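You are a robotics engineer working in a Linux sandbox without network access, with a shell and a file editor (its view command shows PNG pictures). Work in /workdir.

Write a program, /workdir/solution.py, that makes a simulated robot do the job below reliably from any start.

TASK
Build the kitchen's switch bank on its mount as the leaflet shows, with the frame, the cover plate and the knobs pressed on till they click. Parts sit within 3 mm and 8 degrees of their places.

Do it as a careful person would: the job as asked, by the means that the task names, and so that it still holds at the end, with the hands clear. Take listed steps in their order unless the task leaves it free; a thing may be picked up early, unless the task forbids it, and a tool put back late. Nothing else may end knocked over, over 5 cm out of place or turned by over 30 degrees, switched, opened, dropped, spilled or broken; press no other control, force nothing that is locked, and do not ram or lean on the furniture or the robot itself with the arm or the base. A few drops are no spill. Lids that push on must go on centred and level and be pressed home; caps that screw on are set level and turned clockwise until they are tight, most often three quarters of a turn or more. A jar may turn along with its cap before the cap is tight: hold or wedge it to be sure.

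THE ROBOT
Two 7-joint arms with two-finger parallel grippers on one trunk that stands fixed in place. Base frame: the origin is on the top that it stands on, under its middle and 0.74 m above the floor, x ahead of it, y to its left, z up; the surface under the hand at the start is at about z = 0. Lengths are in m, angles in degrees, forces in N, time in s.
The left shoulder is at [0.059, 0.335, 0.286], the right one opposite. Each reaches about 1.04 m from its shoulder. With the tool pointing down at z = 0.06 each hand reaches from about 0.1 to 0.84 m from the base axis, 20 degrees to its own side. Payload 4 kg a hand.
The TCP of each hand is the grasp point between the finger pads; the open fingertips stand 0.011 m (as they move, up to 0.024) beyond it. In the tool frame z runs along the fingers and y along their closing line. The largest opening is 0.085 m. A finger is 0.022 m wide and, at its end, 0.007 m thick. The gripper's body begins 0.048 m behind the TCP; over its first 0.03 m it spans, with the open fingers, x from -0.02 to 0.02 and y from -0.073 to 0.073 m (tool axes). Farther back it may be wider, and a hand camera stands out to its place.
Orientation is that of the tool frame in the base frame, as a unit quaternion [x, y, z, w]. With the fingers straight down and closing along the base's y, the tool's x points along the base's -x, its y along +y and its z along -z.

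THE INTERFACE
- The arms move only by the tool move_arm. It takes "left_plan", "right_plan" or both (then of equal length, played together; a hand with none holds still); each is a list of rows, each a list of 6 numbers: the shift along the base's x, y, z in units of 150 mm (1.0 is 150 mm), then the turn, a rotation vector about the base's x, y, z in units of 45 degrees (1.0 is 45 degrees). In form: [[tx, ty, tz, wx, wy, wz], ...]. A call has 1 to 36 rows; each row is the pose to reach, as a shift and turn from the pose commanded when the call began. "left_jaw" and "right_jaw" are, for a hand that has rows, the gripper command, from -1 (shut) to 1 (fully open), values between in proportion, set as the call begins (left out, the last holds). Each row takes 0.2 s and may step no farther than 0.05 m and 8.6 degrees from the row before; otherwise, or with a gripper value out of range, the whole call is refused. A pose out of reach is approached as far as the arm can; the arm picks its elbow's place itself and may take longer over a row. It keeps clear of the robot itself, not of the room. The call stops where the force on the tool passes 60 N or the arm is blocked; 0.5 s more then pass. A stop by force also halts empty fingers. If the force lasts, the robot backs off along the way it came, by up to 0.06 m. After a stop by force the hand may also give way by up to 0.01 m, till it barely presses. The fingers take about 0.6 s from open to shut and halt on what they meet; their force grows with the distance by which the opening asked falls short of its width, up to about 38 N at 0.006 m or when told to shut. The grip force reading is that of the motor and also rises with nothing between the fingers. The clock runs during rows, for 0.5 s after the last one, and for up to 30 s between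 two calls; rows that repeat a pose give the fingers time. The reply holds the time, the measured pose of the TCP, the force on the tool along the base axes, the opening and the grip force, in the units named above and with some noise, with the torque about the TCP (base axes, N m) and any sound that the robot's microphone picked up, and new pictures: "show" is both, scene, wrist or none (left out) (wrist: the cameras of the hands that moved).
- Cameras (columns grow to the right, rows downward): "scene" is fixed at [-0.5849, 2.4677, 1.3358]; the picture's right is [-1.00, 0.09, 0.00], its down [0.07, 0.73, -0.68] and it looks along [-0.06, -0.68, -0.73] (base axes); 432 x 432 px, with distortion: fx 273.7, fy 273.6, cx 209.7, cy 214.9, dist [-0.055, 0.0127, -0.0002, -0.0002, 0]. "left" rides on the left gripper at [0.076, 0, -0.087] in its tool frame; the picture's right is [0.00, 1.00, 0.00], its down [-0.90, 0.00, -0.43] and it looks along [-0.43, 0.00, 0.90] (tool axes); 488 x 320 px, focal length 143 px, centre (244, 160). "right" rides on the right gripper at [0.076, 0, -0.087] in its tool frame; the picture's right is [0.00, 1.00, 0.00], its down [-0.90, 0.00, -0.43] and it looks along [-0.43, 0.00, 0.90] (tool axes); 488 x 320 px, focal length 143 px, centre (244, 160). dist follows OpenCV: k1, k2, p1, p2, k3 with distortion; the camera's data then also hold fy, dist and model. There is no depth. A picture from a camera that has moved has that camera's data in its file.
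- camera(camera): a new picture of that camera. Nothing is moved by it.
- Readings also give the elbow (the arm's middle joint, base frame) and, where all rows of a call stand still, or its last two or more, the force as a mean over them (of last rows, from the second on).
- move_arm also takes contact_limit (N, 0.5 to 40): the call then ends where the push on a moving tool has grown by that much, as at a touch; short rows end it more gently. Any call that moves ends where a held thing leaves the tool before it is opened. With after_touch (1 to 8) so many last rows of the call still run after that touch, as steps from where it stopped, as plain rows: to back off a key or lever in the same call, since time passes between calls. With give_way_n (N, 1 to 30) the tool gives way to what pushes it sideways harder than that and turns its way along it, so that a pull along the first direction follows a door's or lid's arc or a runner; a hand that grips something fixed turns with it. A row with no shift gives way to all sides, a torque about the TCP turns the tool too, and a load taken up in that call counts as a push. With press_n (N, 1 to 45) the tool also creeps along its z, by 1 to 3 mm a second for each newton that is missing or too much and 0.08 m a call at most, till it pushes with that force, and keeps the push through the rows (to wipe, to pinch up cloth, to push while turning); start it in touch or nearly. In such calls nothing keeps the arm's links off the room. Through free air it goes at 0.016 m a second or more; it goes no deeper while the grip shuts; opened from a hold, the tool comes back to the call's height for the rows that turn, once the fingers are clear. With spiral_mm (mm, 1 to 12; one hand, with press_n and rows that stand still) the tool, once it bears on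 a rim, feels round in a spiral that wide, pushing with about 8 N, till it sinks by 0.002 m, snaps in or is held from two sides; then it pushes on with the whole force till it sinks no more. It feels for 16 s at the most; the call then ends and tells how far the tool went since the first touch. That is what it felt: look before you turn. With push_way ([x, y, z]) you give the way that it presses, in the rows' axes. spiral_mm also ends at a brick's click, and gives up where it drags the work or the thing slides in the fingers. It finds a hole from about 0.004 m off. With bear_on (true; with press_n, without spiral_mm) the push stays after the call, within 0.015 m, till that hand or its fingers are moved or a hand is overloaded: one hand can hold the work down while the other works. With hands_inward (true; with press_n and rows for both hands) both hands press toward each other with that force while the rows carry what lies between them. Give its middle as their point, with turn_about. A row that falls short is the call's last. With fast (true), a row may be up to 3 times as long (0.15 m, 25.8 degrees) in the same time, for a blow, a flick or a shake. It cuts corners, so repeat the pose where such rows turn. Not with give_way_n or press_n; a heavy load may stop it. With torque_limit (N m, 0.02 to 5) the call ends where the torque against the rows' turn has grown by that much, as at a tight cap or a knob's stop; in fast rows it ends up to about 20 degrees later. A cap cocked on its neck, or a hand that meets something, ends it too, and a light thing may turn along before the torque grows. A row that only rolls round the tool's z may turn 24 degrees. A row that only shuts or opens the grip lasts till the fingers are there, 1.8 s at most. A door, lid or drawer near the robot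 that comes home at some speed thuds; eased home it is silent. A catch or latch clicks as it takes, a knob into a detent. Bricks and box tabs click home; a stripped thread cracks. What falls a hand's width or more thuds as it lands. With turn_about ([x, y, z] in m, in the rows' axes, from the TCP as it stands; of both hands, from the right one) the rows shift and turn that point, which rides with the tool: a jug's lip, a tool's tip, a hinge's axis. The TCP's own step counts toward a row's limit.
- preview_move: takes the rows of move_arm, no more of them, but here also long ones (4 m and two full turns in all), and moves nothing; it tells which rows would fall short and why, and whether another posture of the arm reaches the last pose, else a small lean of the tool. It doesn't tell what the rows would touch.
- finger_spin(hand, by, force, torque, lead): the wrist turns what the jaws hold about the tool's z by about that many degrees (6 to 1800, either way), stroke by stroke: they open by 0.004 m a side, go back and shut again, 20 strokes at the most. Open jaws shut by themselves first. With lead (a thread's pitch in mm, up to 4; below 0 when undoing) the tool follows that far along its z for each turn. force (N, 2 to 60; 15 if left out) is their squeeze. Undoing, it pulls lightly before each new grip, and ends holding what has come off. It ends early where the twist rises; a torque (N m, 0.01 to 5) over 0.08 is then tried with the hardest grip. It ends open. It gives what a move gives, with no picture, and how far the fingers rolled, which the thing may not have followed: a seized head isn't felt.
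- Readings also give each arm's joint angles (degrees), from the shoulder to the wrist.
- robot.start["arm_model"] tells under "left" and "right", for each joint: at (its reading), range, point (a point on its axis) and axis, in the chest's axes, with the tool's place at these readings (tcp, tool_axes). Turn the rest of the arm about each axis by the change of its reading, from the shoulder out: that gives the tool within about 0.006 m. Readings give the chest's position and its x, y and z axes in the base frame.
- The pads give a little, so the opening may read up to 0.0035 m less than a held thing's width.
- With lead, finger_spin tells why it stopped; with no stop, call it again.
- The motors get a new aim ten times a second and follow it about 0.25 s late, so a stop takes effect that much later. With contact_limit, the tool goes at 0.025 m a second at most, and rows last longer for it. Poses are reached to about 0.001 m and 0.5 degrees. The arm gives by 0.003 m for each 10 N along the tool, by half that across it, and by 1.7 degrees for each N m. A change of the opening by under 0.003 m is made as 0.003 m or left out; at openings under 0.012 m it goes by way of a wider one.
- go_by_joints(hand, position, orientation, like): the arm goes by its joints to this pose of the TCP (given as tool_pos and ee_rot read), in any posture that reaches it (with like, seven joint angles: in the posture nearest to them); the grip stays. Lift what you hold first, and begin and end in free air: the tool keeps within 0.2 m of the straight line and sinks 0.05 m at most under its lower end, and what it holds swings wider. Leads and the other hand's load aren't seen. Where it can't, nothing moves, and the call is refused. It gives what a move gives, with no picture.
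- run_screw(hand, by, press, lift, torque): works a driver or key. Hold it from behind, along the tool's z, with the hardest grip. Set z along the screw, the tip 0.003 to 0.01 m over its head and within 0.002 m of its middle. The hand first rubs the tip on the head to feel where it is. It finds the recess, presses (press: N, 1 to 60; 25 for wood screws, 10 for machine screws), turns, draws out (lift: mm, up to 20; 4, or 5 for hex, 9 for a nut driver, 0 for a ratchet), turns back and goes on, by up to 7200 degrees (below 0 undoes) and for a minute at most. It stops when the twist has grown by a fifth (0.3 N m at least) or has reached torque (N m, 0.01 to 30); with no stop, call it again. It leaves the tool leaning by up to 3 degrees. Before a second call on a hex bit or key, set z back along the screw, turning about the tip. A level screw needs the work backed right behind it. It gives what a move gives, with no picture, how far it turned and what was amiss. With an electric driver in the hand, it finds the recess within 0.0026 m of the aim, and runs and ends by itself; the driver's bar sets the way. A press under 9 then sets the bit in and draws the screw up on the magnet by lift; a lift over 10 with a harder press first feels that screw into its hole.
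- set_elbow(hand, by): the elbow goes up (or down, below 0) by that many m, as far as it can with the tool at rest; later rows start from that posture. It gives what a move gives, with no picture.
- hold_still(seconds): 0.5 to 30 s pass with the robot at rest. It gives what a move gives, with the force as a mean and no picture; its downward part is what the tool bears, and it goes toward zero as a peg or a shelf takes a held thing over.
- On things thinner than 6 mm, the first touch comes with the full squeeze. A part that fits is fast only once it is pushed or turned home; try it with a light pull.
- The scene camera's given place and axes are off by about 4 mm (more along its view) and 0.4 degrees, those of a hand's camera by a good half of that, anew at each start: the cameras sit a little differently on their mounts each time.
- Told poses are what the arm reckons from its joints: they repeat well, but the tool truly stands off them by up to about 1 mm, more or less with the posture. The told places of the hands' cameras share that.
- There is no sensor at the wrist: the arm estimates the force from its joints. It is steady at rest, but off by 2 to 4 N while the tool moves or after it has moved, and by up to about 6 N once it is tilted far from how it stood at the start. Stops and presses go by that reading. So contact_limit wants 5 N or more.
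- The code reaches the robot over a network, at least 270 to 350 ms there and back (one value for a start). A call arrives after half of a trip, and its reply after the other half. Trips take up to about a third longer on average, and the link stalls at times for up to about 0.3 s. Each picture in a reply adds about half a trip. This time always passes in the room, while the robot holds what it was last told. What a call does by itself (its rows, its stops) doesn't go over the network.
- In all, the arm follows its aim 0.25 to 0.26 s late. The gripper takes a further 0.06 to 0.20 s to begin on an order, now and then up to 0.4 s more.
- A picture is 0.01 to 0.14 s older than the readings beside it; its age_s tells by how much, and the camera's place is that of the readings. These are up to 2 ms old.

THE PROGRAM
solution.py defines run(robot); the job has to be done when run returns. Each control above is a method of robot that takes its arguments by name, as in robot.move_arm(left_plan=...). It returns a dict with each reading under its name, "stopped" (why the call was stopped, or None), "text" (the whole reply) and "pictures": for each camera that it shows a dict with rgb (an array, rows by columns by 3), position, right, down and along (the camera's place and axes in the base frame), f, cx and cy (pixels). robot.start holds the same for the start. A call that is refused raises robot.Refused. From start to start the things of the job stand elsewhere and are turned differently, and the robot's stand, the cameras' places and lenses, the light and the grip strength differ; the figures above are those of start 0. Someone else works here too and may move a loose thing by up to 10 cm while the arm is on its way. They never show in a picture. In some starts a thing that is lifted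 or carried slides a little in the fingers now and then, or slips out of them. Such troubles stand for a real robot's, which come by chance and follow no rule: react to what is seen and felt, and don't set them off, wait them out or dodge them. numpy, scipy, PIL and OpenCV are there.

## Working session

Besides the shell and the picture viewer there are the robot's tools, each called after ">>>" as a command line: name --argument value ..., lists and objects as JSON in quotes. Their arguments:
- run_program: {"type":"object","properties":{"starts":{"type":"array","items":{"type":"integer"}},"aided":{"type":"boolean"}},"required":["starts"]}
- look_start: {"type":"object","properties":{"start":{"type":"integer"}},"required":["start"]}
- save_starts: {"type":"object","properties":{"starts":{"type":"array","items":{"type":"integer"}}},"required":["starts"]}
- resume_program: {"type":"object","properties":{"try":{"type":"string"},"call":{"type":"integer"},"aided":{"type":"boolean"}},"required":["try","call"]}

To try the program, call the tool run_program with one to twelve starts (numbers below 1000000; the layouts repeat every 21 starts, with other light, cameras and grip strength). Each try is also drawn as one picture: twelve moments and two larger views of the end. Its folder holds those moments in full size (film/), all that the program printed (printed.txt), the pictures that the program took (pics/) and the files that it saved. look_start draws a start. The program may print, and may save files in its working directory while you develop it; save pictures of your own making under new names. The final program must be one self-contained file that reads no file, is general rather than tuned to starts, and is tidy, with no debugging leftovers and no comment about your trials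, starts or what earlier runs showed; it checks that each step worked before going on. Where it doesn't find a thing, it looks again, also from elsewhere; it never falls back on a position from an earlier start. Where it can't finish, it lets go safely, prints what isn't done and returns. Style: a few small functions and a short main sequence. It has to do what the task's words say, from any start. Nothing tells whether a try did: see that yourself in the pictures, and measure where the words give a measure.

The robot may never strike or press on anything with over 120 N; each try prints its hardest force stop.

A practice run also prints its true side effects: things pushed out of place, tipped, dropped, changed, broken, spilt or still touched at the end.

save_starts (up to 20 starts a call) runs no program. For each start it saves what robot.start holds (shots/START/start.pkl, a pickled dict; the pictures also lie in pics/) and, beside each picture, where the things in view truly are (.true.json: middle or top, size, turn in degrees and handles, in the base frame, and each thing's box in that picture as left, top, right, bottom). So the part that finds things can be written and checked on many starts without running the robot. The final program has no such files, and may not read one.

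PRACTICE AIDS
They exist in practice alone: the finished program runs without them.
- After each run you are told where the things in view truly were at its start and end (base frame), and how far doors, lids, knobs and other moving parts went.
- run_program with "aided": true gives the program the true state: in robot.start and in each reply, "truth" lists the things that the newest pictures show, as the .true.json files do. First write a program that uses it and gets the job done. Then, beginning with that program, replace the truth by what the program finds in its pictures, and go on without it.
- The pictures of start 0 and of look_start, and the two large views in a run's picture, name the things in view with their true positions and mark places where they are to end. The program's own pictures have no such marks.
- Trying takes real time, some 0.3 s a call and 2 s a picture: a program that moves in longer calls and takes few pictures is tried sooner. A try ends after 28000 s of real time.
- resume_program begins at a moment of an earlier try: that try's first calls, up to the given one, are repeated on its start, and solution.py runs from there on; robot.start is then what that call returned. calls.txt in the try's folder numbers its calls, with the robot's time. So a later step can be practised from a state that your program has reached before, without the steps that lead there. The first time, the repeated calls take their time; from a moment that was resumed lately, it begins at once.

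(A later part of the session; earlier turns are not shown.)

```bash
cd /workdir && ls && cat src/1_shapes.py src/2_arm.py
```

```text
base.py
dev.py
devfit.py
exp_build.py
exp_look.py
exp_survey.py
geo.py
k1.py
lib.py
m1.pk
m1.py
m2.py
mont.py
pics
pk.py
runs
shots
solution.py
src
start0
t_col.py
t_det.py
t_held.py
t_plan.py
truth.py
v
"""Build the kitchen's switch bank: frame, modules, cover plate and knobs, with the left hand and its camera.

Poses are 4 x 4 matrices in the base frame; lengths are in m unless a name or a docstring says mm.
"""
from dataclasses import dataclass
from functools import lru_cache
from itertools import product

import cv2
import numpy as np
from numpy.linalg import inv, norm
from scipy.optimize import least_squares
from scipy.spatial.transform import Rotation as Rot

MM = 1e-3
PITCH = 26 * MM


class Trouble(Exception):
    """A step did not work."""


# ---------------------------------------------------------------- poses and shapes

def pose(xyz=(0, 0, 0), yaw=0.0, pitch=0.0, roll=0.0):
    return rigid(xyz, Rot.from_euler("ZYX", [yaw, pitch, roll], degrees=True))


def rigid(xyz, rot):
    out = np.tile(np.eye(4), np.shape(xyz)[:-1] + (1, 1))
    out[..., :3, :3], out[..., :3, 3] = rot.as_matrix(), xyz
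    return out


def twist(six):
    return rigid(six[:3], Rot.from_rotvec(six[3:]))


def turn_of(at):
    return Rot.from_matrix(at[..., :3, :3])


def yaw_of(at):
    return np.degrees(np.arctan2(at[1, 0], at[0, 0]))


def moved(at, points):
    return points @ np.swapaxes(at[..., :3, :3], -1, -2) + at[..., None, :3, 3]


def raised(at, by):
    return pose((0, 0, by)) @ at


def apart(a, b):
    return norm(a[:3, 3] - b[:3, 3])


@dataclass
class Box:
    """A box with its edges rounded by a radius."""
    at: np.ndarray
    half: np.ndarray
    radius: float = 0.0

    def put(self, at):
        return Box(at @ self.at, self.half, self.radius)

    def local(self, points):
        return (points - self.at[:3, 3]) @ self.at[:3, :3]

    def distance(self, points):
        d = np.abs(self.local(points)) - self.half
        return norm(np.maximum(d, 0), axis=-1) + np.minimum(d.max(-1), 0) - self.radius

    def hides(self, points, eye, margin):
        start = self.local(points)
        ray = self.local(eye) - start + 1e-12
        half = self.half + self.radius + margin
        a, b = (-half - start) / ray, (half - start) / ray
        return np.minimum(np.maximum(a, b).min(-1), 1) > np.maximum(np.minimum(a, b).max(-1), 0)

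    def skin(self, step):
        ticks = [np.linspace(-h, h, int(np.ceil(2 * h / step)) + 1) for h in self.half]
        grid = np.array(list(product(*ticks)))
        points = moved(self.at, grid[(np.abs(grid) >= self.half - 1e-9).any(1)])
        return np.c_[points, np.full(len(points), self.radius)]


def block(wide, long, low, high, x=0, y=0, radius=0):
    """A box from sizes in mm."""
    return Box(pose(np.array([x, y, (low + high) / 2]) * MM), np.array([wide, long, high - low]) * MM / 2, radius * MM)


def edge(a, b, face1, face2, smooth=False):
    """Samples of an edge given in mm: point, direction, the normals of its two faces, and if it shows only as a silhouette."""
    a, b = np.array(a, float), np.array(b, float)
    length = norm(b - a)
    count = max(1, round(length / (2.5 if length < 60 else 4)))
    points = a + (np.arange(count)[:, None] + 0.5) / count * (b - a)
    return np.c_[points * MM, np.tile([*(b - a) / length, *face1, *face2, smooth], (count, 1))]


def oblong(wide, long, x=0, y=0):
    return np.array([(-1, -1), (1, -1), (1, 1), (-1, 1)]) * (wide / 2, long / 2) + (x, y)


def ring(radius, x=0, y=0):
    angle = np.linspace(0, 2 * np.pi, 24 if radius > 5 else 10, endpoint=False)
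    return radius / np.cos(np.pi / len(angle)) * np.c_[np.cos(angle), np.sin(angle)] + (x, y)


def mark(outline, z):
    """The edges of a figure on a face that looks up."""
    return np.vstack([edge((*a, z), (*b, z), (0, 0, 1), (0, 0, 1)) for a, b in zip(outline, np.roll(outline, -1, 0))])


def prism(outline, low, high):
    following = np.roll(outline, -1, 0)
    sides = [(b[1] - a[1], a[0] - b[0], 0) / norm(b - a) for a, b in zip(outline, following)]
    edges = []
    for i, (a, b) in enumerate(zip(outline, following)):
        edges += [edge((*a, high), (*b, high), sides[i], (0, 0, 1)), edge((*a, low), (*b, low), sides[i], (0, 0, -1)),
                  edge((*a, low), (*a, high), sides[i], sides[i - 1], len(outline) > 4)]
    return np.vstack(edges)


@dataclass
class Shape:
    """What a kind of thing looks like, with its origin under its middle and its length along y."""
    edges: np.ndarray
    boxes: list


def make_shapes():
    slots = (np.arange(8) - 3.5) * PITCH / MM
    module = [prism(oblong(21.6, 27.6), 1, 23), prism(oblong(23.6, 31.6), 22.5, 31)]
    module_boxes = [block(21.6, 27.6, 0, 23), block(24, 32, 23, 31)]
    switch = Shape(np.vstack(module + [mark(oblong(18, 24), 32), mark(oblong(16, 22), 38)]), module_boxes + [block(16, 22, 31, 37.5)])
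    return {
        "mount": Shape(np.vstack([mark(oblong(104, 292), 40), mark(oblong(38, 214), 40),
                                  edge((-52, 132, 40), (52, 132, 40), (0, 0, 1), (0, 0, 1))]
                                 + [mark(ring(3.2, x, y), 40) for x in (-41, 41) for y in (-134, 122)]),
                       [block(104, 292, 0, 40), block(14, 24, 8, 26, y=156), block(4, 4, 40, 50, y=114), block(4, 4, 40, 50, y=-114)]),
        "frame": Shape(np.vstack([mark(oblong(48, 244), 8)] + [mark(oblong(29, 23, y=y), 8) for y in slots]
                                 + [mark(ring(3.4, y=y), 8) for y in (-114, 114)]),
                       [block(9.5, 244, 0, 8, x=x) for x in (-19.25, 19.25)] + [block(48, 19.5, 0, 8, y=y) for y in (-112.25, 112.25)]),
        "cover": Shape(np.vstack([prism(oblong(57, 253), 0, 21)] + [mark(oblong(25.3, 19.4, y=y), 21) for y in slots[:4]]
                                 + [mark(ring(3.8, y=y), 21) for y in slots[4:]]), [block(57, 253, 0, 21)]),
        "leaflet": Shape(np.vstack([edge((0, -210, 1), (0, 210, 1), (0, 0, 1), (0, 0, 1))]
                                   + [edge((0, y, 0), (87, y, 120), (0, 0, 1), (0, 0, 1)) for y in (-210, 210)]),
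                         [block(330, 420, -100, 0, x=165).put(pose(pitch=-54))]),
        "dimmer": Shape(np.vstack(module + [prism(ring(2.8), 31, 42)]), module_boxes + [block(4.4, 4.4, 31, 44)]),
        "white": switch, "red": switch, "orange": switch,
        "knob": Shape(mark(ring(10.2), 13.5), [block(19.4, 8, 0, 13.5), block(8, 19.4, 0, 13.5), block(14.8, 14.8, 0, 13.5)]),
    }


SHAPES = make_shapes()


@dataclass(eq=False)
class Thing:
    kind: str
    at: np.ndarray

    def put(self, at):
        return Thing(self.kind, at @ self.at)

    @property
    def boxes(self):
        return [box.put(self.at) for box in SHAPES[self.kind].boxes]


def boxes_of(things):
    return [box for thing in things for box in thing.boxes]


def fingertip(opening):
    """How far the fingertips stand beyond the TCP."""
    return np.sqrt(0.0575 ** 2 - (opening / 2 - 0.0057) ** 2) - 0.033


def hand_boxes(opening):
    """The fingers with their links, the palm, the camera and the wrist, in the tool frame."""
    def link(a, b, wide):
        (y, z), (dy, dz) = np.add(a, b) / 2, np.subtract(b, a)
        return Box(pose((0, y * MM, z * MM), roll=np.degrees(np.arctan2(dz, dy))), np.array([wide / 2, np.hypot(dy, dz) / 2 + 4, 6]) * MM)

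    h, tip = opening / 2 / MM, fingertip(opening) / MM
    inner, outer = (h + 7.5, tip - 45), (h + 25.5, tip - 51)
    finger = [block(22, 7.5, tip - 38, tip, y=h + 3.75), block(16, 6, tip - 40, tip - 7, y=h + 10.5),
              link(inner, outer, 27), link((13, -77), inner, 37), link(outer, (61, -62 - h * 0.6), 22)]
    return finger + [box.put(pose(yaw=180)) for box in finger] + [
        block(30, 70, -105, -51), block(22, 32, -126, -87, x=-46), block(32, 34, -118, -85, x=81),
        block(42, 92, -166, -134, x=56), block(0, 0, -200, -125, radius=39), block(0, 0, -315, -200, radius=48)]


@lru_cache
def hand_points(opening_mm):
    return np.vstack([box.skin(0.012 if box.half.min() < 0.01 else 0.02) for box in hand_boxes(opening_mm * MM)])


def clearance(tools, points, obstacles):
    """For each pose of the tool, the least gap between its points (x, y, z, radius) and the obstacles."""
    world = moved(np.asarray(tools), points[:, :3])
    low, high = world.min((0, 1)) - 0.1, world.max((0, 1)) + 0.1
    gap = np.full(len(world), 0.05)
    for box in obstacles:
        if (np.abs(box.at[:3, 3] - (low + high) / 2) < (high - low) / 2 + np.abs(box.at[:3, :3]) @ box.half).all():
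            gap = np.minimum(gap, (box.distance(world) - points[:, 3]).min(1))
    return gap


# ---------------------------------------------------------------- the left arm

SHOULDER = np.array([0.06, 0.33, 0.286])
UPPER_ARM, FOREARM, WRIST = 0.4208, 0.3143, 0.3096
JOINT_END = np.array([175, 126, 175, 145, 175, 117, 175])
ROBOT_BOXES = [block(0, 0, 0, 230, 60, 330, 48), block(0, 0, 230, 300, 60, 330, 66), block(0, 0, 0, 30, radius=51),
               block(154, 66, 65, 122), block(0, 0, 0, 1000, radius=30)]
TABLE = block(3000, 3000, -100, 0)


def tool_pose(xyz, yaw, lean):
    """Fingers down, closing on a level line; the wrist leans toward yaw, which tips the camera over the work."""
    return pose(xyz, yaw, 180 + lean)


def forward(joints):
    q = np.atleast_2d(joints) * [-1, 1, 1, 1, 1, 1, 1] + [0, 0, 0, 0, 0, 0, 180]
    upper = Rot.from_euler("ZYZ", q[:, :3], degrees=True)
    lower = upper * Rot.from_euler("y", q[:, 3:4], degrees=True)
    tool = lower * Rot.from_euler("ZYZ", q[:, 4:], degrees=True)
    return rigid(SHOULDER + upper.apply([0, 0, UPPER_ARM]) + lower.apply([0, 0, FOREARM]) + tool.apply([0, 0, WRIST]), tool)


def wrist_of(tool):
    return tool[:3, 3] - WRIST * tool[:3, 2] - SHOULDER


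def in_reach(tool):
    return 0.251 < norm(wrist_of(tool)) < 0.715


def postures(tool):
    """Joint angles with the elbow up that reach this pose, and how awkward each set is."""
    if not in_reach(tool):
        return np.zeros((0, 7)), np.zeros(0)
    wrist = wrist_of(tool)
    span = norm(wrist)
    elbow = np.arccos((span ** 2 - UPPER_ARM ** 2 - FOREARM ** 2) / (2 * UPPER_ARM * FOREARM))
    rise = np.arccos((span ** 2 + UPPER_ARM ** 2 - FOREARM ** 2) / (2 * UPPER_ARM * span))
    swivel = np.radians(np.arange(-50, 51, 10))
    upper = (Rot.from_rotvec(swivel[:, None] * wrist / span)
             * Rot.from_euler("ZY", [np.arctan2(wrist[1], wrist[0]), np.arccos(wrist[2] / span) - rise + 1e-5]))
    hand = (upper * Rot.from_euler("y", elbow)).inv() * turn_of(tool) * Rot.from_euler("z", np.pi)
    q = np.degrees(np.c_[upper.as_euler("ZYZ") * [-1, 1, 1], np.full(len(swivel), elbow), hand.as_euler("ZYZ")])
    room = np.delete(JOINT_END - np.abs(q), 3, 1)
    cramped = np.c_[35 - room, 28 - q[:, 5]].clip(0)
    cost = (swivel / 0.7) ** 2 + (cramped ** 2).sum(1) / 150
    return q[room.min(1) > 8], cost[room.min(1) > 8]


def posture_for(tool, near, weight=1 / 60):
    """The best posture for this pose, coming from the posture near, and its cost."""
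    q, cost = postures(tool)
    if not len(q):
        return None, np.inf
    cost = cost + weight * norm(q - near, axis=1)
    return q[cost.argmin()], cost.min()


def joint_line(a, b):
    return forward(np.linspace(a, b, int(np.abs(b - a).max() / 3) + 3))


def legs(a, b):
    """Split a move by the joints till each piece stays near the straight line."""
    path = joint_line(a, b)[:, :3, 3]
    off = path - np.linspace(path[0], path[-1], len(path))
    if norm(off, axis=1).max() < 0.12 and path[:, 2].min() > path[[0, -1], 2].min() - 0.03:
        return [b]
    return legs(a, (a + b) / 2) + legs((a + b) / 2, b)


class Hand:
    """The left hand: where it is, where it was told to be, and what it holds."""

    def __init__(self, robot):
        self.robot = robot
        self.load = None
        self.camera_error = np.zeros(6)
        self.note(robot.start)
        self.aim = self.at

    def note(self, reply):
        self.reply = reply
        self.at = rigid(reply["left_tool_pos"], Rot.from_quat(reply["left_ee_rot"]))
        self.joints = np.array(reply["left_joint angles"])
        self.opening = reply["left_grip_width"]

    def move(self, *targets, opening=None, step=0.03, rest=0, **options):
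        """Go straight through these poses; tells whether the move ran to its end."""
        rows, last = [], np.zeros(6)
        for target in targets:
            row = np.r_[target[:3, 3] - self.aim[:3, 3], (turn_of(target) * turn_of(self.aim).inv()).as_rotvec(degrees=True)]
            count = int(max(norm((row - last)[:3]) / step, norm((row - last)[3:]) / 7)) + 1
            rows += np.linspace(last, row, count + 1)[1:].tolist()
            last = row
        rows = np.array(rows + rows[-1:] * rest) / [0.15, 0.15, 0.15, 45, 45, 45]
        if opening is not None:
            options["left_jaw"] = float(np.clip(opening / 0.0425 - 1, -1, 1))
        self.note(self.robot.move_arm(left_plan=rows.tolist(), **options))
        done = not self.reply["stopped"] and "out of reach" not in self.reply["text"]
        self.aim = targets[-1] if done and "press_n" not in options else self.at
        return done

    def grip(self, opening):
        self.move(self.aim, opening=opening, rest=3)

    def points(self):
        held = [box.skin(0.015) for box in self.load.boxes] if self.load else []
        return np.vstack([hand_points(round(self.opening / MM))] + held)

    def routes(self, goal, obstacles):
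        """Ways by the joints to the posture goal that keep clear of the obstacles, the lowest first."""
        points, ends = self.points(), np.array([self.joints, goal])
        gap = min(0.015, clearance(forward(ends), points, obstacles).min() - 0.003)
        for lift in (0, 0.03, 0.06, 0.1, 0.15, 0.2, 0.26):
            level = forward(ends)[:, 2, 3].min() + lift
            vias = [posture_for(raised(at, level - at[2, 3]), q, 1 / 5)[0] if at[2, 3] < level - 0.005 else q
                    for at, q in zip(forward(ends), ends)]
            if all(q is not None for q in vias):
                route = [ends[0], *vias, goal]
                pieces = [(a, b) for a, b in zip(route, route[1:]) if np.abs(a - b).max() > 1e-6]
                if all(clearance(joint_line(a, b), points, obstacles).min() > gap for a, b in pieces):
                    yield [q for a, b in pieces for q in legs(a, b)]

    def travel(self, target, obstacles, goal=None):
        """Go to a pose in free air by the joints."""
        goal = posture_for(target, self.joints)[0] if goal is None else goal
        for _ in range(3 if goal is not None else 0):
            for route in self.routes(goal, obstacles):
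                start = self.joints
                try:
                    for q, at in zip(route, [*forward(route)[:-1], target]):
                        self.go_by_joints(at, q)
                    return
                except self.robot.Refused:
                    if start is not self.joints:
                        break
            else:
                break
        raise Trouble("no clear way for the arm")

    def go_by_joints(self, at, q):
        self.note(self.robot.go_by_joints(hand="left", position=at[:3, 3].tolist(),
                                          orientation=turn_of(at).as_quat().tolist(), like=q.tolist()))
        self.aim = self.at if self.reply["stopped"] else at
        if self.reply["stopped"]:
            self.move(raised(self.at, 0.03))
            raise Trouble("the arm was stopped on its way")

    def look(self):
        self.move(self.aim, show="wrist")
        return View(self.reply["pictures"]["left"], self.at, self.opening, self.camera_error)


def park_right_arm(robot):
    start = np.array(robot.start["right_tool_pos"])
    rows = np.vstack([np.linspace(start, [start[0], start[1], 0.38], 6), np.linspace([start[0], start[1], 0.38], [0.36, -0.42, 0.38], 16)])
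    robot.move_arm(right_plan=np.c_[(rows - start) / 0.15, np.zeros((len(rows), 3))].tolist())
```

```bash
cd /workdir && cat src/3_vision.py src/4_find.py src/5_grasp.py
```

```text
# ---------------------------------------------------------------- seeing

def tint(rgb):
    """Green over red and green over blue, as logarithms."""
    return np.log((rgb[..., 1:2] + 4) / (rgb[..., ::2] + 4))


class View:
    """A picture of the hand camera, with the pose and the opening of the hand that took it."""

    def __init__(self, picture, tool, opening, camera_error):
        self.rgb = cv2.GaussianBlur(picture["rgb"].astype(np.float32), (0, 0), 0.6)
        self.told = rigid(picture["position"], Rot.from_matrix(np.c_[picture["right"], picture["down"], picture["along"]]))
        self.tint = tint(cv2.GaussianBlur(self.rgb, (0, 0), 0.6))
        self.f, self.centre = picture["f"], np.array([picture["cx"], picture["cy"]]) - 0.5
        self.tool = tool
        self.hand = [box.put(tool) for box in hand_boxes(opening)[:11]]
        self.correct(camera_error)

    def correct(self, camera_error):
        self.camera = self.told @ twist(camera_error)
        self.eye = self.camera[:3, 3]

    def project(self, points):
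        local = (points - self.eye) @ self.camera[:3, :3]
        return self.centre + self.f * local[..., :2] / np.maximum(local[..., 2:], 1e-3)

    def on_level(self, pixels, z):
        rays = np.c_[(pixels - self.centre) / self.f, np.ones(len(pixels))] @ self.camera[:3, :3].T
        return self.eye + rays * (z - self.eye[2]) / np.minimum(rays[:, 2:], -0.05)

    def sample(self, pixels, image=None):
        grid = pixels.reshape(len(pixels), -1, 2).astype(np.float32)
        values = cv2.remap(self.rgb if image is None else image, grid, None, cv2.INTER_LINEAR, borderMode=cv2.BORDER_REPLICATE)
        return values.reshape(pixels.shape[:-1] + values.shape[2:])

    def sees(self, points, blockers=()):
        seen = (np.abs(self.project(points) - self.centre) < self.centre - 3).all(-1)
        for boxes, margin in ((self.hand, 0.0012), (blockers, -0.0002)):
            for box in boxes:
                seen[seen] = ~box.hides(points[seen], self.eye, margin)
        return seen

    def outline(self, things, blockers=()):
        """The samples of the things' edges that this picture shows: points and directions."""
        shown = []
        for thing in things:
            edges = SHAPES[thing.kind].edges
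            to_eye = moved(inv(thing.at), self.eye[None]) - edges[:, :3]
            one, two = (to_eye * edges[:, 6:9]).sum(1) > 0, (to_eye * edges[:, 9:12]).sum(1) > 0
            edges = edges[np.where(edges[:, 12] > 0, one != two, one | two)]
            shown.append(np.c_[moved(thing.at, edges[:, :3]), edges[:, 3:6] @ thing.at[:3, :3].T])
        shown = np.vstack(shown)
        return shown[self.sees(shown[:, :3], [*boxes_of(things), *blockers])]

    def across(self, edges, shift=np.eye(4)):
        """The pixels of these samples, and the directions along and across their edges."""
        pixels = self.project(moved(shift, edges[:, :3]))
        along = self.project(moved(shift, edges[:, :3] + MM * edges[:, 3:])) - pixels
        along /= norm(along, axis=-1, keepdims=True) + 1e-9
        return pixels, along, along[..., ::-1] * (-1, 1)

    def contrast(self, edges, shifts):
        """For each shift, how many of the samples then lie on an edge of the picture that runs their way."""
        pixels, along, normal = self.across(edges, shifts)
        light = self.sample(pixels).mean(-1) + 25
        step, drift = (norm(self.sample(pixels + 0.7 * way) - self.sample(pixels - 0.7 * way), axis=-1) / light for way in (normal, along))
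        return ((step - drift) / (step + drift + 0.12)).sum(1)

    def snap(self, edges, reach):
        """Find the picture's edge within reach pixels of each sample: samples, found pixels, normals and weights."""
        if not len(edges):
            return np.zeros((0, 3)), np.zeros((0, 2)), np.zeros((0, 2)), np.zeros(0)
        pixels, along, normal = self.across(edges)
        steps = np.arange(-reach - 1, reach + 1.01, 0.25)
        line = pixels[:, None] + steps[:, None] * normal[:, None]
        profile = sum(self.sample(line + side * along[:, None]) for side in (-0.8, 0, 0.8)) / 3
        slope, steps = norm(profile[:, 6:] - profile[:, :-6], axis=2), steps[4:-4]
        before, here, after = slope[:, :-2], slope[:, 1:-1], slope[:, 2:]
        merit = np.sqrt(here) * np.exp(-(steps / reach) ** 2) * ((here >= before) & (here > after))
        pick = np.arange(len(edges)), merit.argmax(1)
        shift = steps[pick[1]] + 0.125 * (before - after)[pick] / np.minimum((before + after - 2 * here)[pick], -1e-6)
        weight = (merit[pick] > 0) * np.clip((here[pick] - 3) / 12, 0, 1)
        return edges[:, :3], pixels + np.clip(shift, -reach, reach)[:, None] * normal, normal, weight


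def misfit(view, shift, snapped):
    points, found, normal, _ = snapped
    return ((view.project(moved(shift, points)) - found) * normal).sum(-1)


ON_TABLE = (10, 10, 0.1, 0.05, 0.05, 15)


def fit(views, things, freedom=ON_TABLE, blockers=(), pivot=None, reaches=(4, 3, 2, 1.5, 1.5)):
    """Lay the edges of things on those of the pictures; freedom is how far they may be off, in mm and degrees of the pivot's axes.

    Gives the shift that takes them there, and the share of the edges in view that were found.
    """
    pivot = things[0].at if pivot is None else pivot
    sigma = np.r_[np.multiply(freedom[:3], MM), np.radians(freedom[3:])]

    def shift(six):
        return pivot @ twist(six) @ inv(pivot)

    six = np.zeros(6)
    for reach in reaches:
        back, now = inv(shift(six)), [thing.put(shift(six)) for thing in things]
        snaps = [view.snap(view.outline(now, blockers), reach) for view in views]
        strength = np.concatenate([snapped[3] for snapped in snaps])
        if len(strength) < 12:
            return np.eye(4), 0.0
        for _ in range(3):
            trials = np.array([shift(six + nudge) @ back for nudge in np.eye(7, 6, -1) * 1e-5])
            errors = np.hstack([misfit(view, trials, snapped) for view, snapped in zip(views, snaps)])
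            slope = (errors[1:] - errors[0]) / 1e-5
            weighted = slope * strength / (1 + (errors[0] / (0.3 * reach)) ** 2)
            six -= np.linalg.solve(weighted @ slope.T + np.diag(sigma ** -2), weighted @ errors[0] + six / sigma ** 2)
    return shift(six), float(np.mean(strength * np.exp(-(errors[0] / 0.8) ** 2)))


def refit(views, thing, freedom=ON_TABLE, blockers=(), **options):
    shift, share = fit(views, [thing], freedom, blockers, **options)
    return thing.put(shift), share


def search(views, thing, spans, blockers=(), pivot=None):
    """Try every shift of a grid; spans gives its values in mm and degrees for each of the pivot's axes. Gives the thing and its score."""
    pivot = thing.at if pivot is None else pivot
    six = np.array(list(product(*spans)), float)
    shifts = pivot @ rigid(six[:, :3] * MM, Rot.from_rotvec(six[:, 3:], degrees=True)) @ inv(pivot)
    total, count = np.zeros(len(shifts)), 5
    for view in views:
        edges, weight = view.outline([thing], blockers), min(1, (0.3 / apart(view.camera, thing.at)) ** 3)
        if len(edges):
            total, count = total + weight * view.contrast(edges, shifts), count + weight * len(edges)
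    return thing.put(shifts[total.argmax()]), total.max() / count


def span(reach, step):
    return np.arange(-(reach // step), reach // step + 1) * step


def blobs(mask, least):
    count, labels, stats, _ = cv2.connectedComponentsWithStats(mask.astype(np.uint8))
    return [np.argwhere(labels == i) for i in range(1, count) if stats[i, cv2.CC_STAT_AREA] >= least]


def bounds(points):
    """Middle, width, length and yaw of the least oblong round the points, with its length along its own y."""
    middle, (a, b), yaw = cv2.minAreaRect(np.float32(points[:, :2]))
    return np.array(middle), min(a, b), max(a, b), yaw if a < b else yaw + 90


def find_mount(views):
    """The mount, by the blue strip at its end."""
    best, best_share = None, 0.4
    for view in views:
        red, green, blue = np.moveaxis(view.rgb, 2, 0)
        for blob in blobs((blue > 1.5 * red + 8) & (blue > 1.25 * green + 5), 30):
            middle, wide, long, yaw = bounds(view.on_level(blob[:, ::-1], 0.04))
            if 0.085 < long < 0.125 and wide < 0.03 and norm(middle) < 1 and (best is None or abs(norm(middle - best[:2, 3]) - 0.139) > 0.02):
                for side in (90, -90):
                    guess = Thing("mount", pose((*middle, 0), yaw + side) @ pose((0, -0.139, 0)))
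                    mount, share = refit(views, guess, (10, 10, 4, 1, 1, 10), reaches=(6, 5, 4, 3, 2, 2))
                    if share > best_share:
                        best, best_share = mount.at, share
    return best


def calibrate(views, mount):
    """Solve for the camera's true seat on the hand and for the mount, from views with the hand turned different ways."""
    sigma = np.r_[[3 * MM] * 3, [0.007] * 3, 1, 1, 0.3 * MM, 1] / 8
    values = np.r_[np.zeros(6), mount[:2, 3], 0, yaw_of(mount)]
    prior = values.copy()

    def apply(x):
        for view in views:
            view.correct(x[:6])
        return pose(x[6:9], x[9])

    def errors(x):
        shift = apply(x) @ inv(at)
        return np.concatenate([misfit(view, shift, snapped) * snapped[3] for view, snapped in zip(views, snaps)])

    for reach in (6, 4, 3, 2, 1.5):
        at = apply(values)
        snaps = [view.snap(view.outline([Thing("mount", at)], ROBOT_BOXES), reach) for view in views]
        values = least_squares(lambda x: np.r_[np.arcsinh(errors(x) * 4 / reach) * reach / 4, (x - prior) / sigma / 8], values,
                               x_scale="jac", max_nfev=8).x
    return values[:6], apply(values)



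# ---------------------------------------------------------------- finding the loose things

CELL = 2 * MM
MODULES = ("dimmer", "white", "red", "orange")


def grid(low, high, z):
    return np.stack(np.meshgrid(np.arange(low[0], high[0], CELL), np.arange(low[1], high[1], CELL), z, indexing="ij"), -1)[:, :, 0]


def depth_in(boxes, points):
    return np.min([box.distance(points) for box in boxes], 0)


def table_tint(views, mount):
    points = grid(mount[:2, 3] - (0.2, 0.3), mount[:2, 3] + (0.2, 0.3), 0)[::5, ::5].reshape(-1, 3)
    seen = [view.sample(view.project(points), view.tint)[view.sees(points, Thing("mount", mount).boxes + ROBOT_BOXES)] for view in views]
    return np.median(np.vstack(seen), 0)


class Chart:
    """What is left of the space over the bench when every ray that meets the green top is carved away."""

    def __init__(self, views, green, low, high):
        self.views, self.green, self.floor = views, green, grid(low, high, 0)
        self.bare = []
        for view in views:
            off = green - view.tint
            bare = np.clip(1 - np.maximum(off @ (0.55, 0.83) / 0.16, np.abs(off @ (0.83, -0.55)) / 0.2 - 0.8), 0, 1)
            pixels = np.argwhere(bare > 0)
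            bare[tuple(pixels[~view.sees(view.on_level(pixels[:, ::-1], 0), ROBOT_BOXES)].T)] = 0
            self.bare.append(bare.astype(np.float32))

    def solid(self, z):
        points = self.floor + (0, 0, z)
        free = [view.sample(view.project(points), bare) * np.clip((0.75 - norm(points - view.eye, axis=2)) / 0.3, 0, 1)
                for view, bare in zip(self.views, self.bare)]
        return np.float32(1 - np.max(free, 0))

    def guesses(self, thing, z, yaws, taken, count):
        """The places on the table where the thing, turned by one of the yaws, best fills the slice at height z."""
        solid, size = self.solid(z), round(np.abs(SHAPES[thing.kind].edges[:, :3]).max() / CELL + 12) * CELL
        patch, scores = grid((-size, -size), (size + MM, size + MM), z), []
        for yaw in yaws:
            depth = depth_in(thing.put(pose(yaw=yaw)).boxes, patch)
            inside, round_it = depth < -0.4 * MM, (depth > 2 * MM) & (depth < 8 * MM)
            scores.append(cv2.filter2D(solid, -1, np.float32(2 * inside / inside.sum() - round_it / round_it.sum())) - 1)
        score, best_yaw = np.max(scores, 0), np.argmax(scores, 0)
        score[depth_in(taken, self.floor + (0, 0, 4 * MM)) < 6 * MM] = 0
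        for _ in range(count):
            cell = np.unravel_index(score.argmax(), score.shape)
            if score[cell] > 0.15:
                yield thing.put(pose(self.floor[cell], yaws[best_yaw[cell]])), score[cell]
            score[norm(self.floor - self.floor[cell], axis=2) < 0.02] = 0


def locate(views, thing, blockers, reach=4, turn=6):
    """Search near a thing that stands on the table, then fit it. Gives the thing and its score."""
    views = [view for view in views if apart(view.camera, thing.at) < 0.6]
    step = 1 if thing.kind in ("frame", "cover", "leaflet") else 5
    turns = span(turn if thing.kind != "knob" else 0, step)
    thing, _ = search(views, thing, [span(reach, 1.3), span(reach, 1.3), [0], [0], [0], turns], blockers, pose(thing.at[:3, 3]))
    thing, _ = refit(views, thing, (2, 2, 0.01, 0.01, 0.01, step if len(turns) > 1 else 0.01), blockers, pivot=pose(thing.at[:3, 3]), reaches=(2, 1.5, 1.5))
    return search(views, thing, [[0]] * 6, blockers)


# ---------------------------------------------------------------- choosing a grasp

HOVER = 0.055
LEANS = range(-18, 61, 6)


@dataclass(eq=False)
class Grasp:
    """The tool's pose in the thing's frame, the thing's width there, and the opening that passes over it."""
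    tool: np.ndarray
    width: float
    opening: float
    cost: float


def pinch(yaw, width, spare, lowest, band, leans=LEANS, cost=0.0):
    """Grasps with the pads' lowest corner at a height and their touch on a band of the thing centred; sizes in mm."""
    pad = np.array(list(product(np.linspace(-11, 11, 23), [0], np.linspace(-37, 0, 38)))) * MM + (0, 0, fingertip(width * MM))
    grasps = []
    for lean in leans:
        points = moved(tool_pose((0, 0, 0), 0, lean), pad)
        z = lowest * MM - points[:, 2].min()
        touch = points[(points[:, 2] + z > band[0] * MM) & (points[:, 2] + z < band[1] * MM)]
        grasps.append(Grasp(pose(yaw=yaw) @ tool_pose((-touch[:, 0].mean(), 0, z), 0, lean), width * MM, (width + spare) * MM,
                            cost + ((lean - 15) / 15) ** 2))
    return grasps


MODULE_GRASPS = pinch(0, 32, 14, 18, (23, 31)) + pinch(90, 24, 14, 18, (23, 31), cost=2)
GRASPS = {
    "frame": pinch(0, 55, 15, 1.5, (0, 8), range(0, 25, 6)) + pinch(90, 48, 14, 1.5, (0, 8), cost=6),
    "cover": pinch(90, 57, 14, 4, (0, 21)) + pinch(-90, 57, 14, 4, (0, 21)),
    "knob": pinch(0, 21, 14, 2.5, (0, 14)),
    "dimmer": MODULE_GRASPS, "white": MODULE_GRASPS, "red": MODULE_GRASPS, "orange": MODULE_GRASPS,
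}
SYMMETRY = {"cover": [0], "knob": range(0, 360, 15)}


@dataclass(eq=False)
class Stand:
    """Where the tool takes or leaves a thing, and the arm's posture over that place."""
    tool: np.ndarray
    joints: np.ndarray
    cost: float


def stands(kind, at, grasp, obstacles, near):
    """The ways of coming straight down with this grasp on a thing at this pose, the best first."""
    found = []
    for turn in SYMMETRY.get(kind, (0, 180)):
        tool = at @ pose(yaw=turn) @ grasp.tool
        path = [raised(tool, height) for height in np.linspace(0, HOVER, 5)]
        if all(in_reach(step) for step in path):
            gap = min(clearance(path, hand_points(round(grasp.opening / MM)), obstacles).min(),
                      clearance(path[:1], hand_points(round(grasp.width / MM)), obstacles).min() + 2 * MM)
            joints, cost = posture_for(path[-1], near, 1 / 150) if gap > 0.5 * MM else (None, 0)
            if joints is not None:
                found.append(Stand(tool, joints, cost + posture_for(tool, joints, 1 / 30)[1] + max(0, 6 - gap / MM) ** 2 / 3))
    return sorted(found, key=lambda stand: stand.cost)
```

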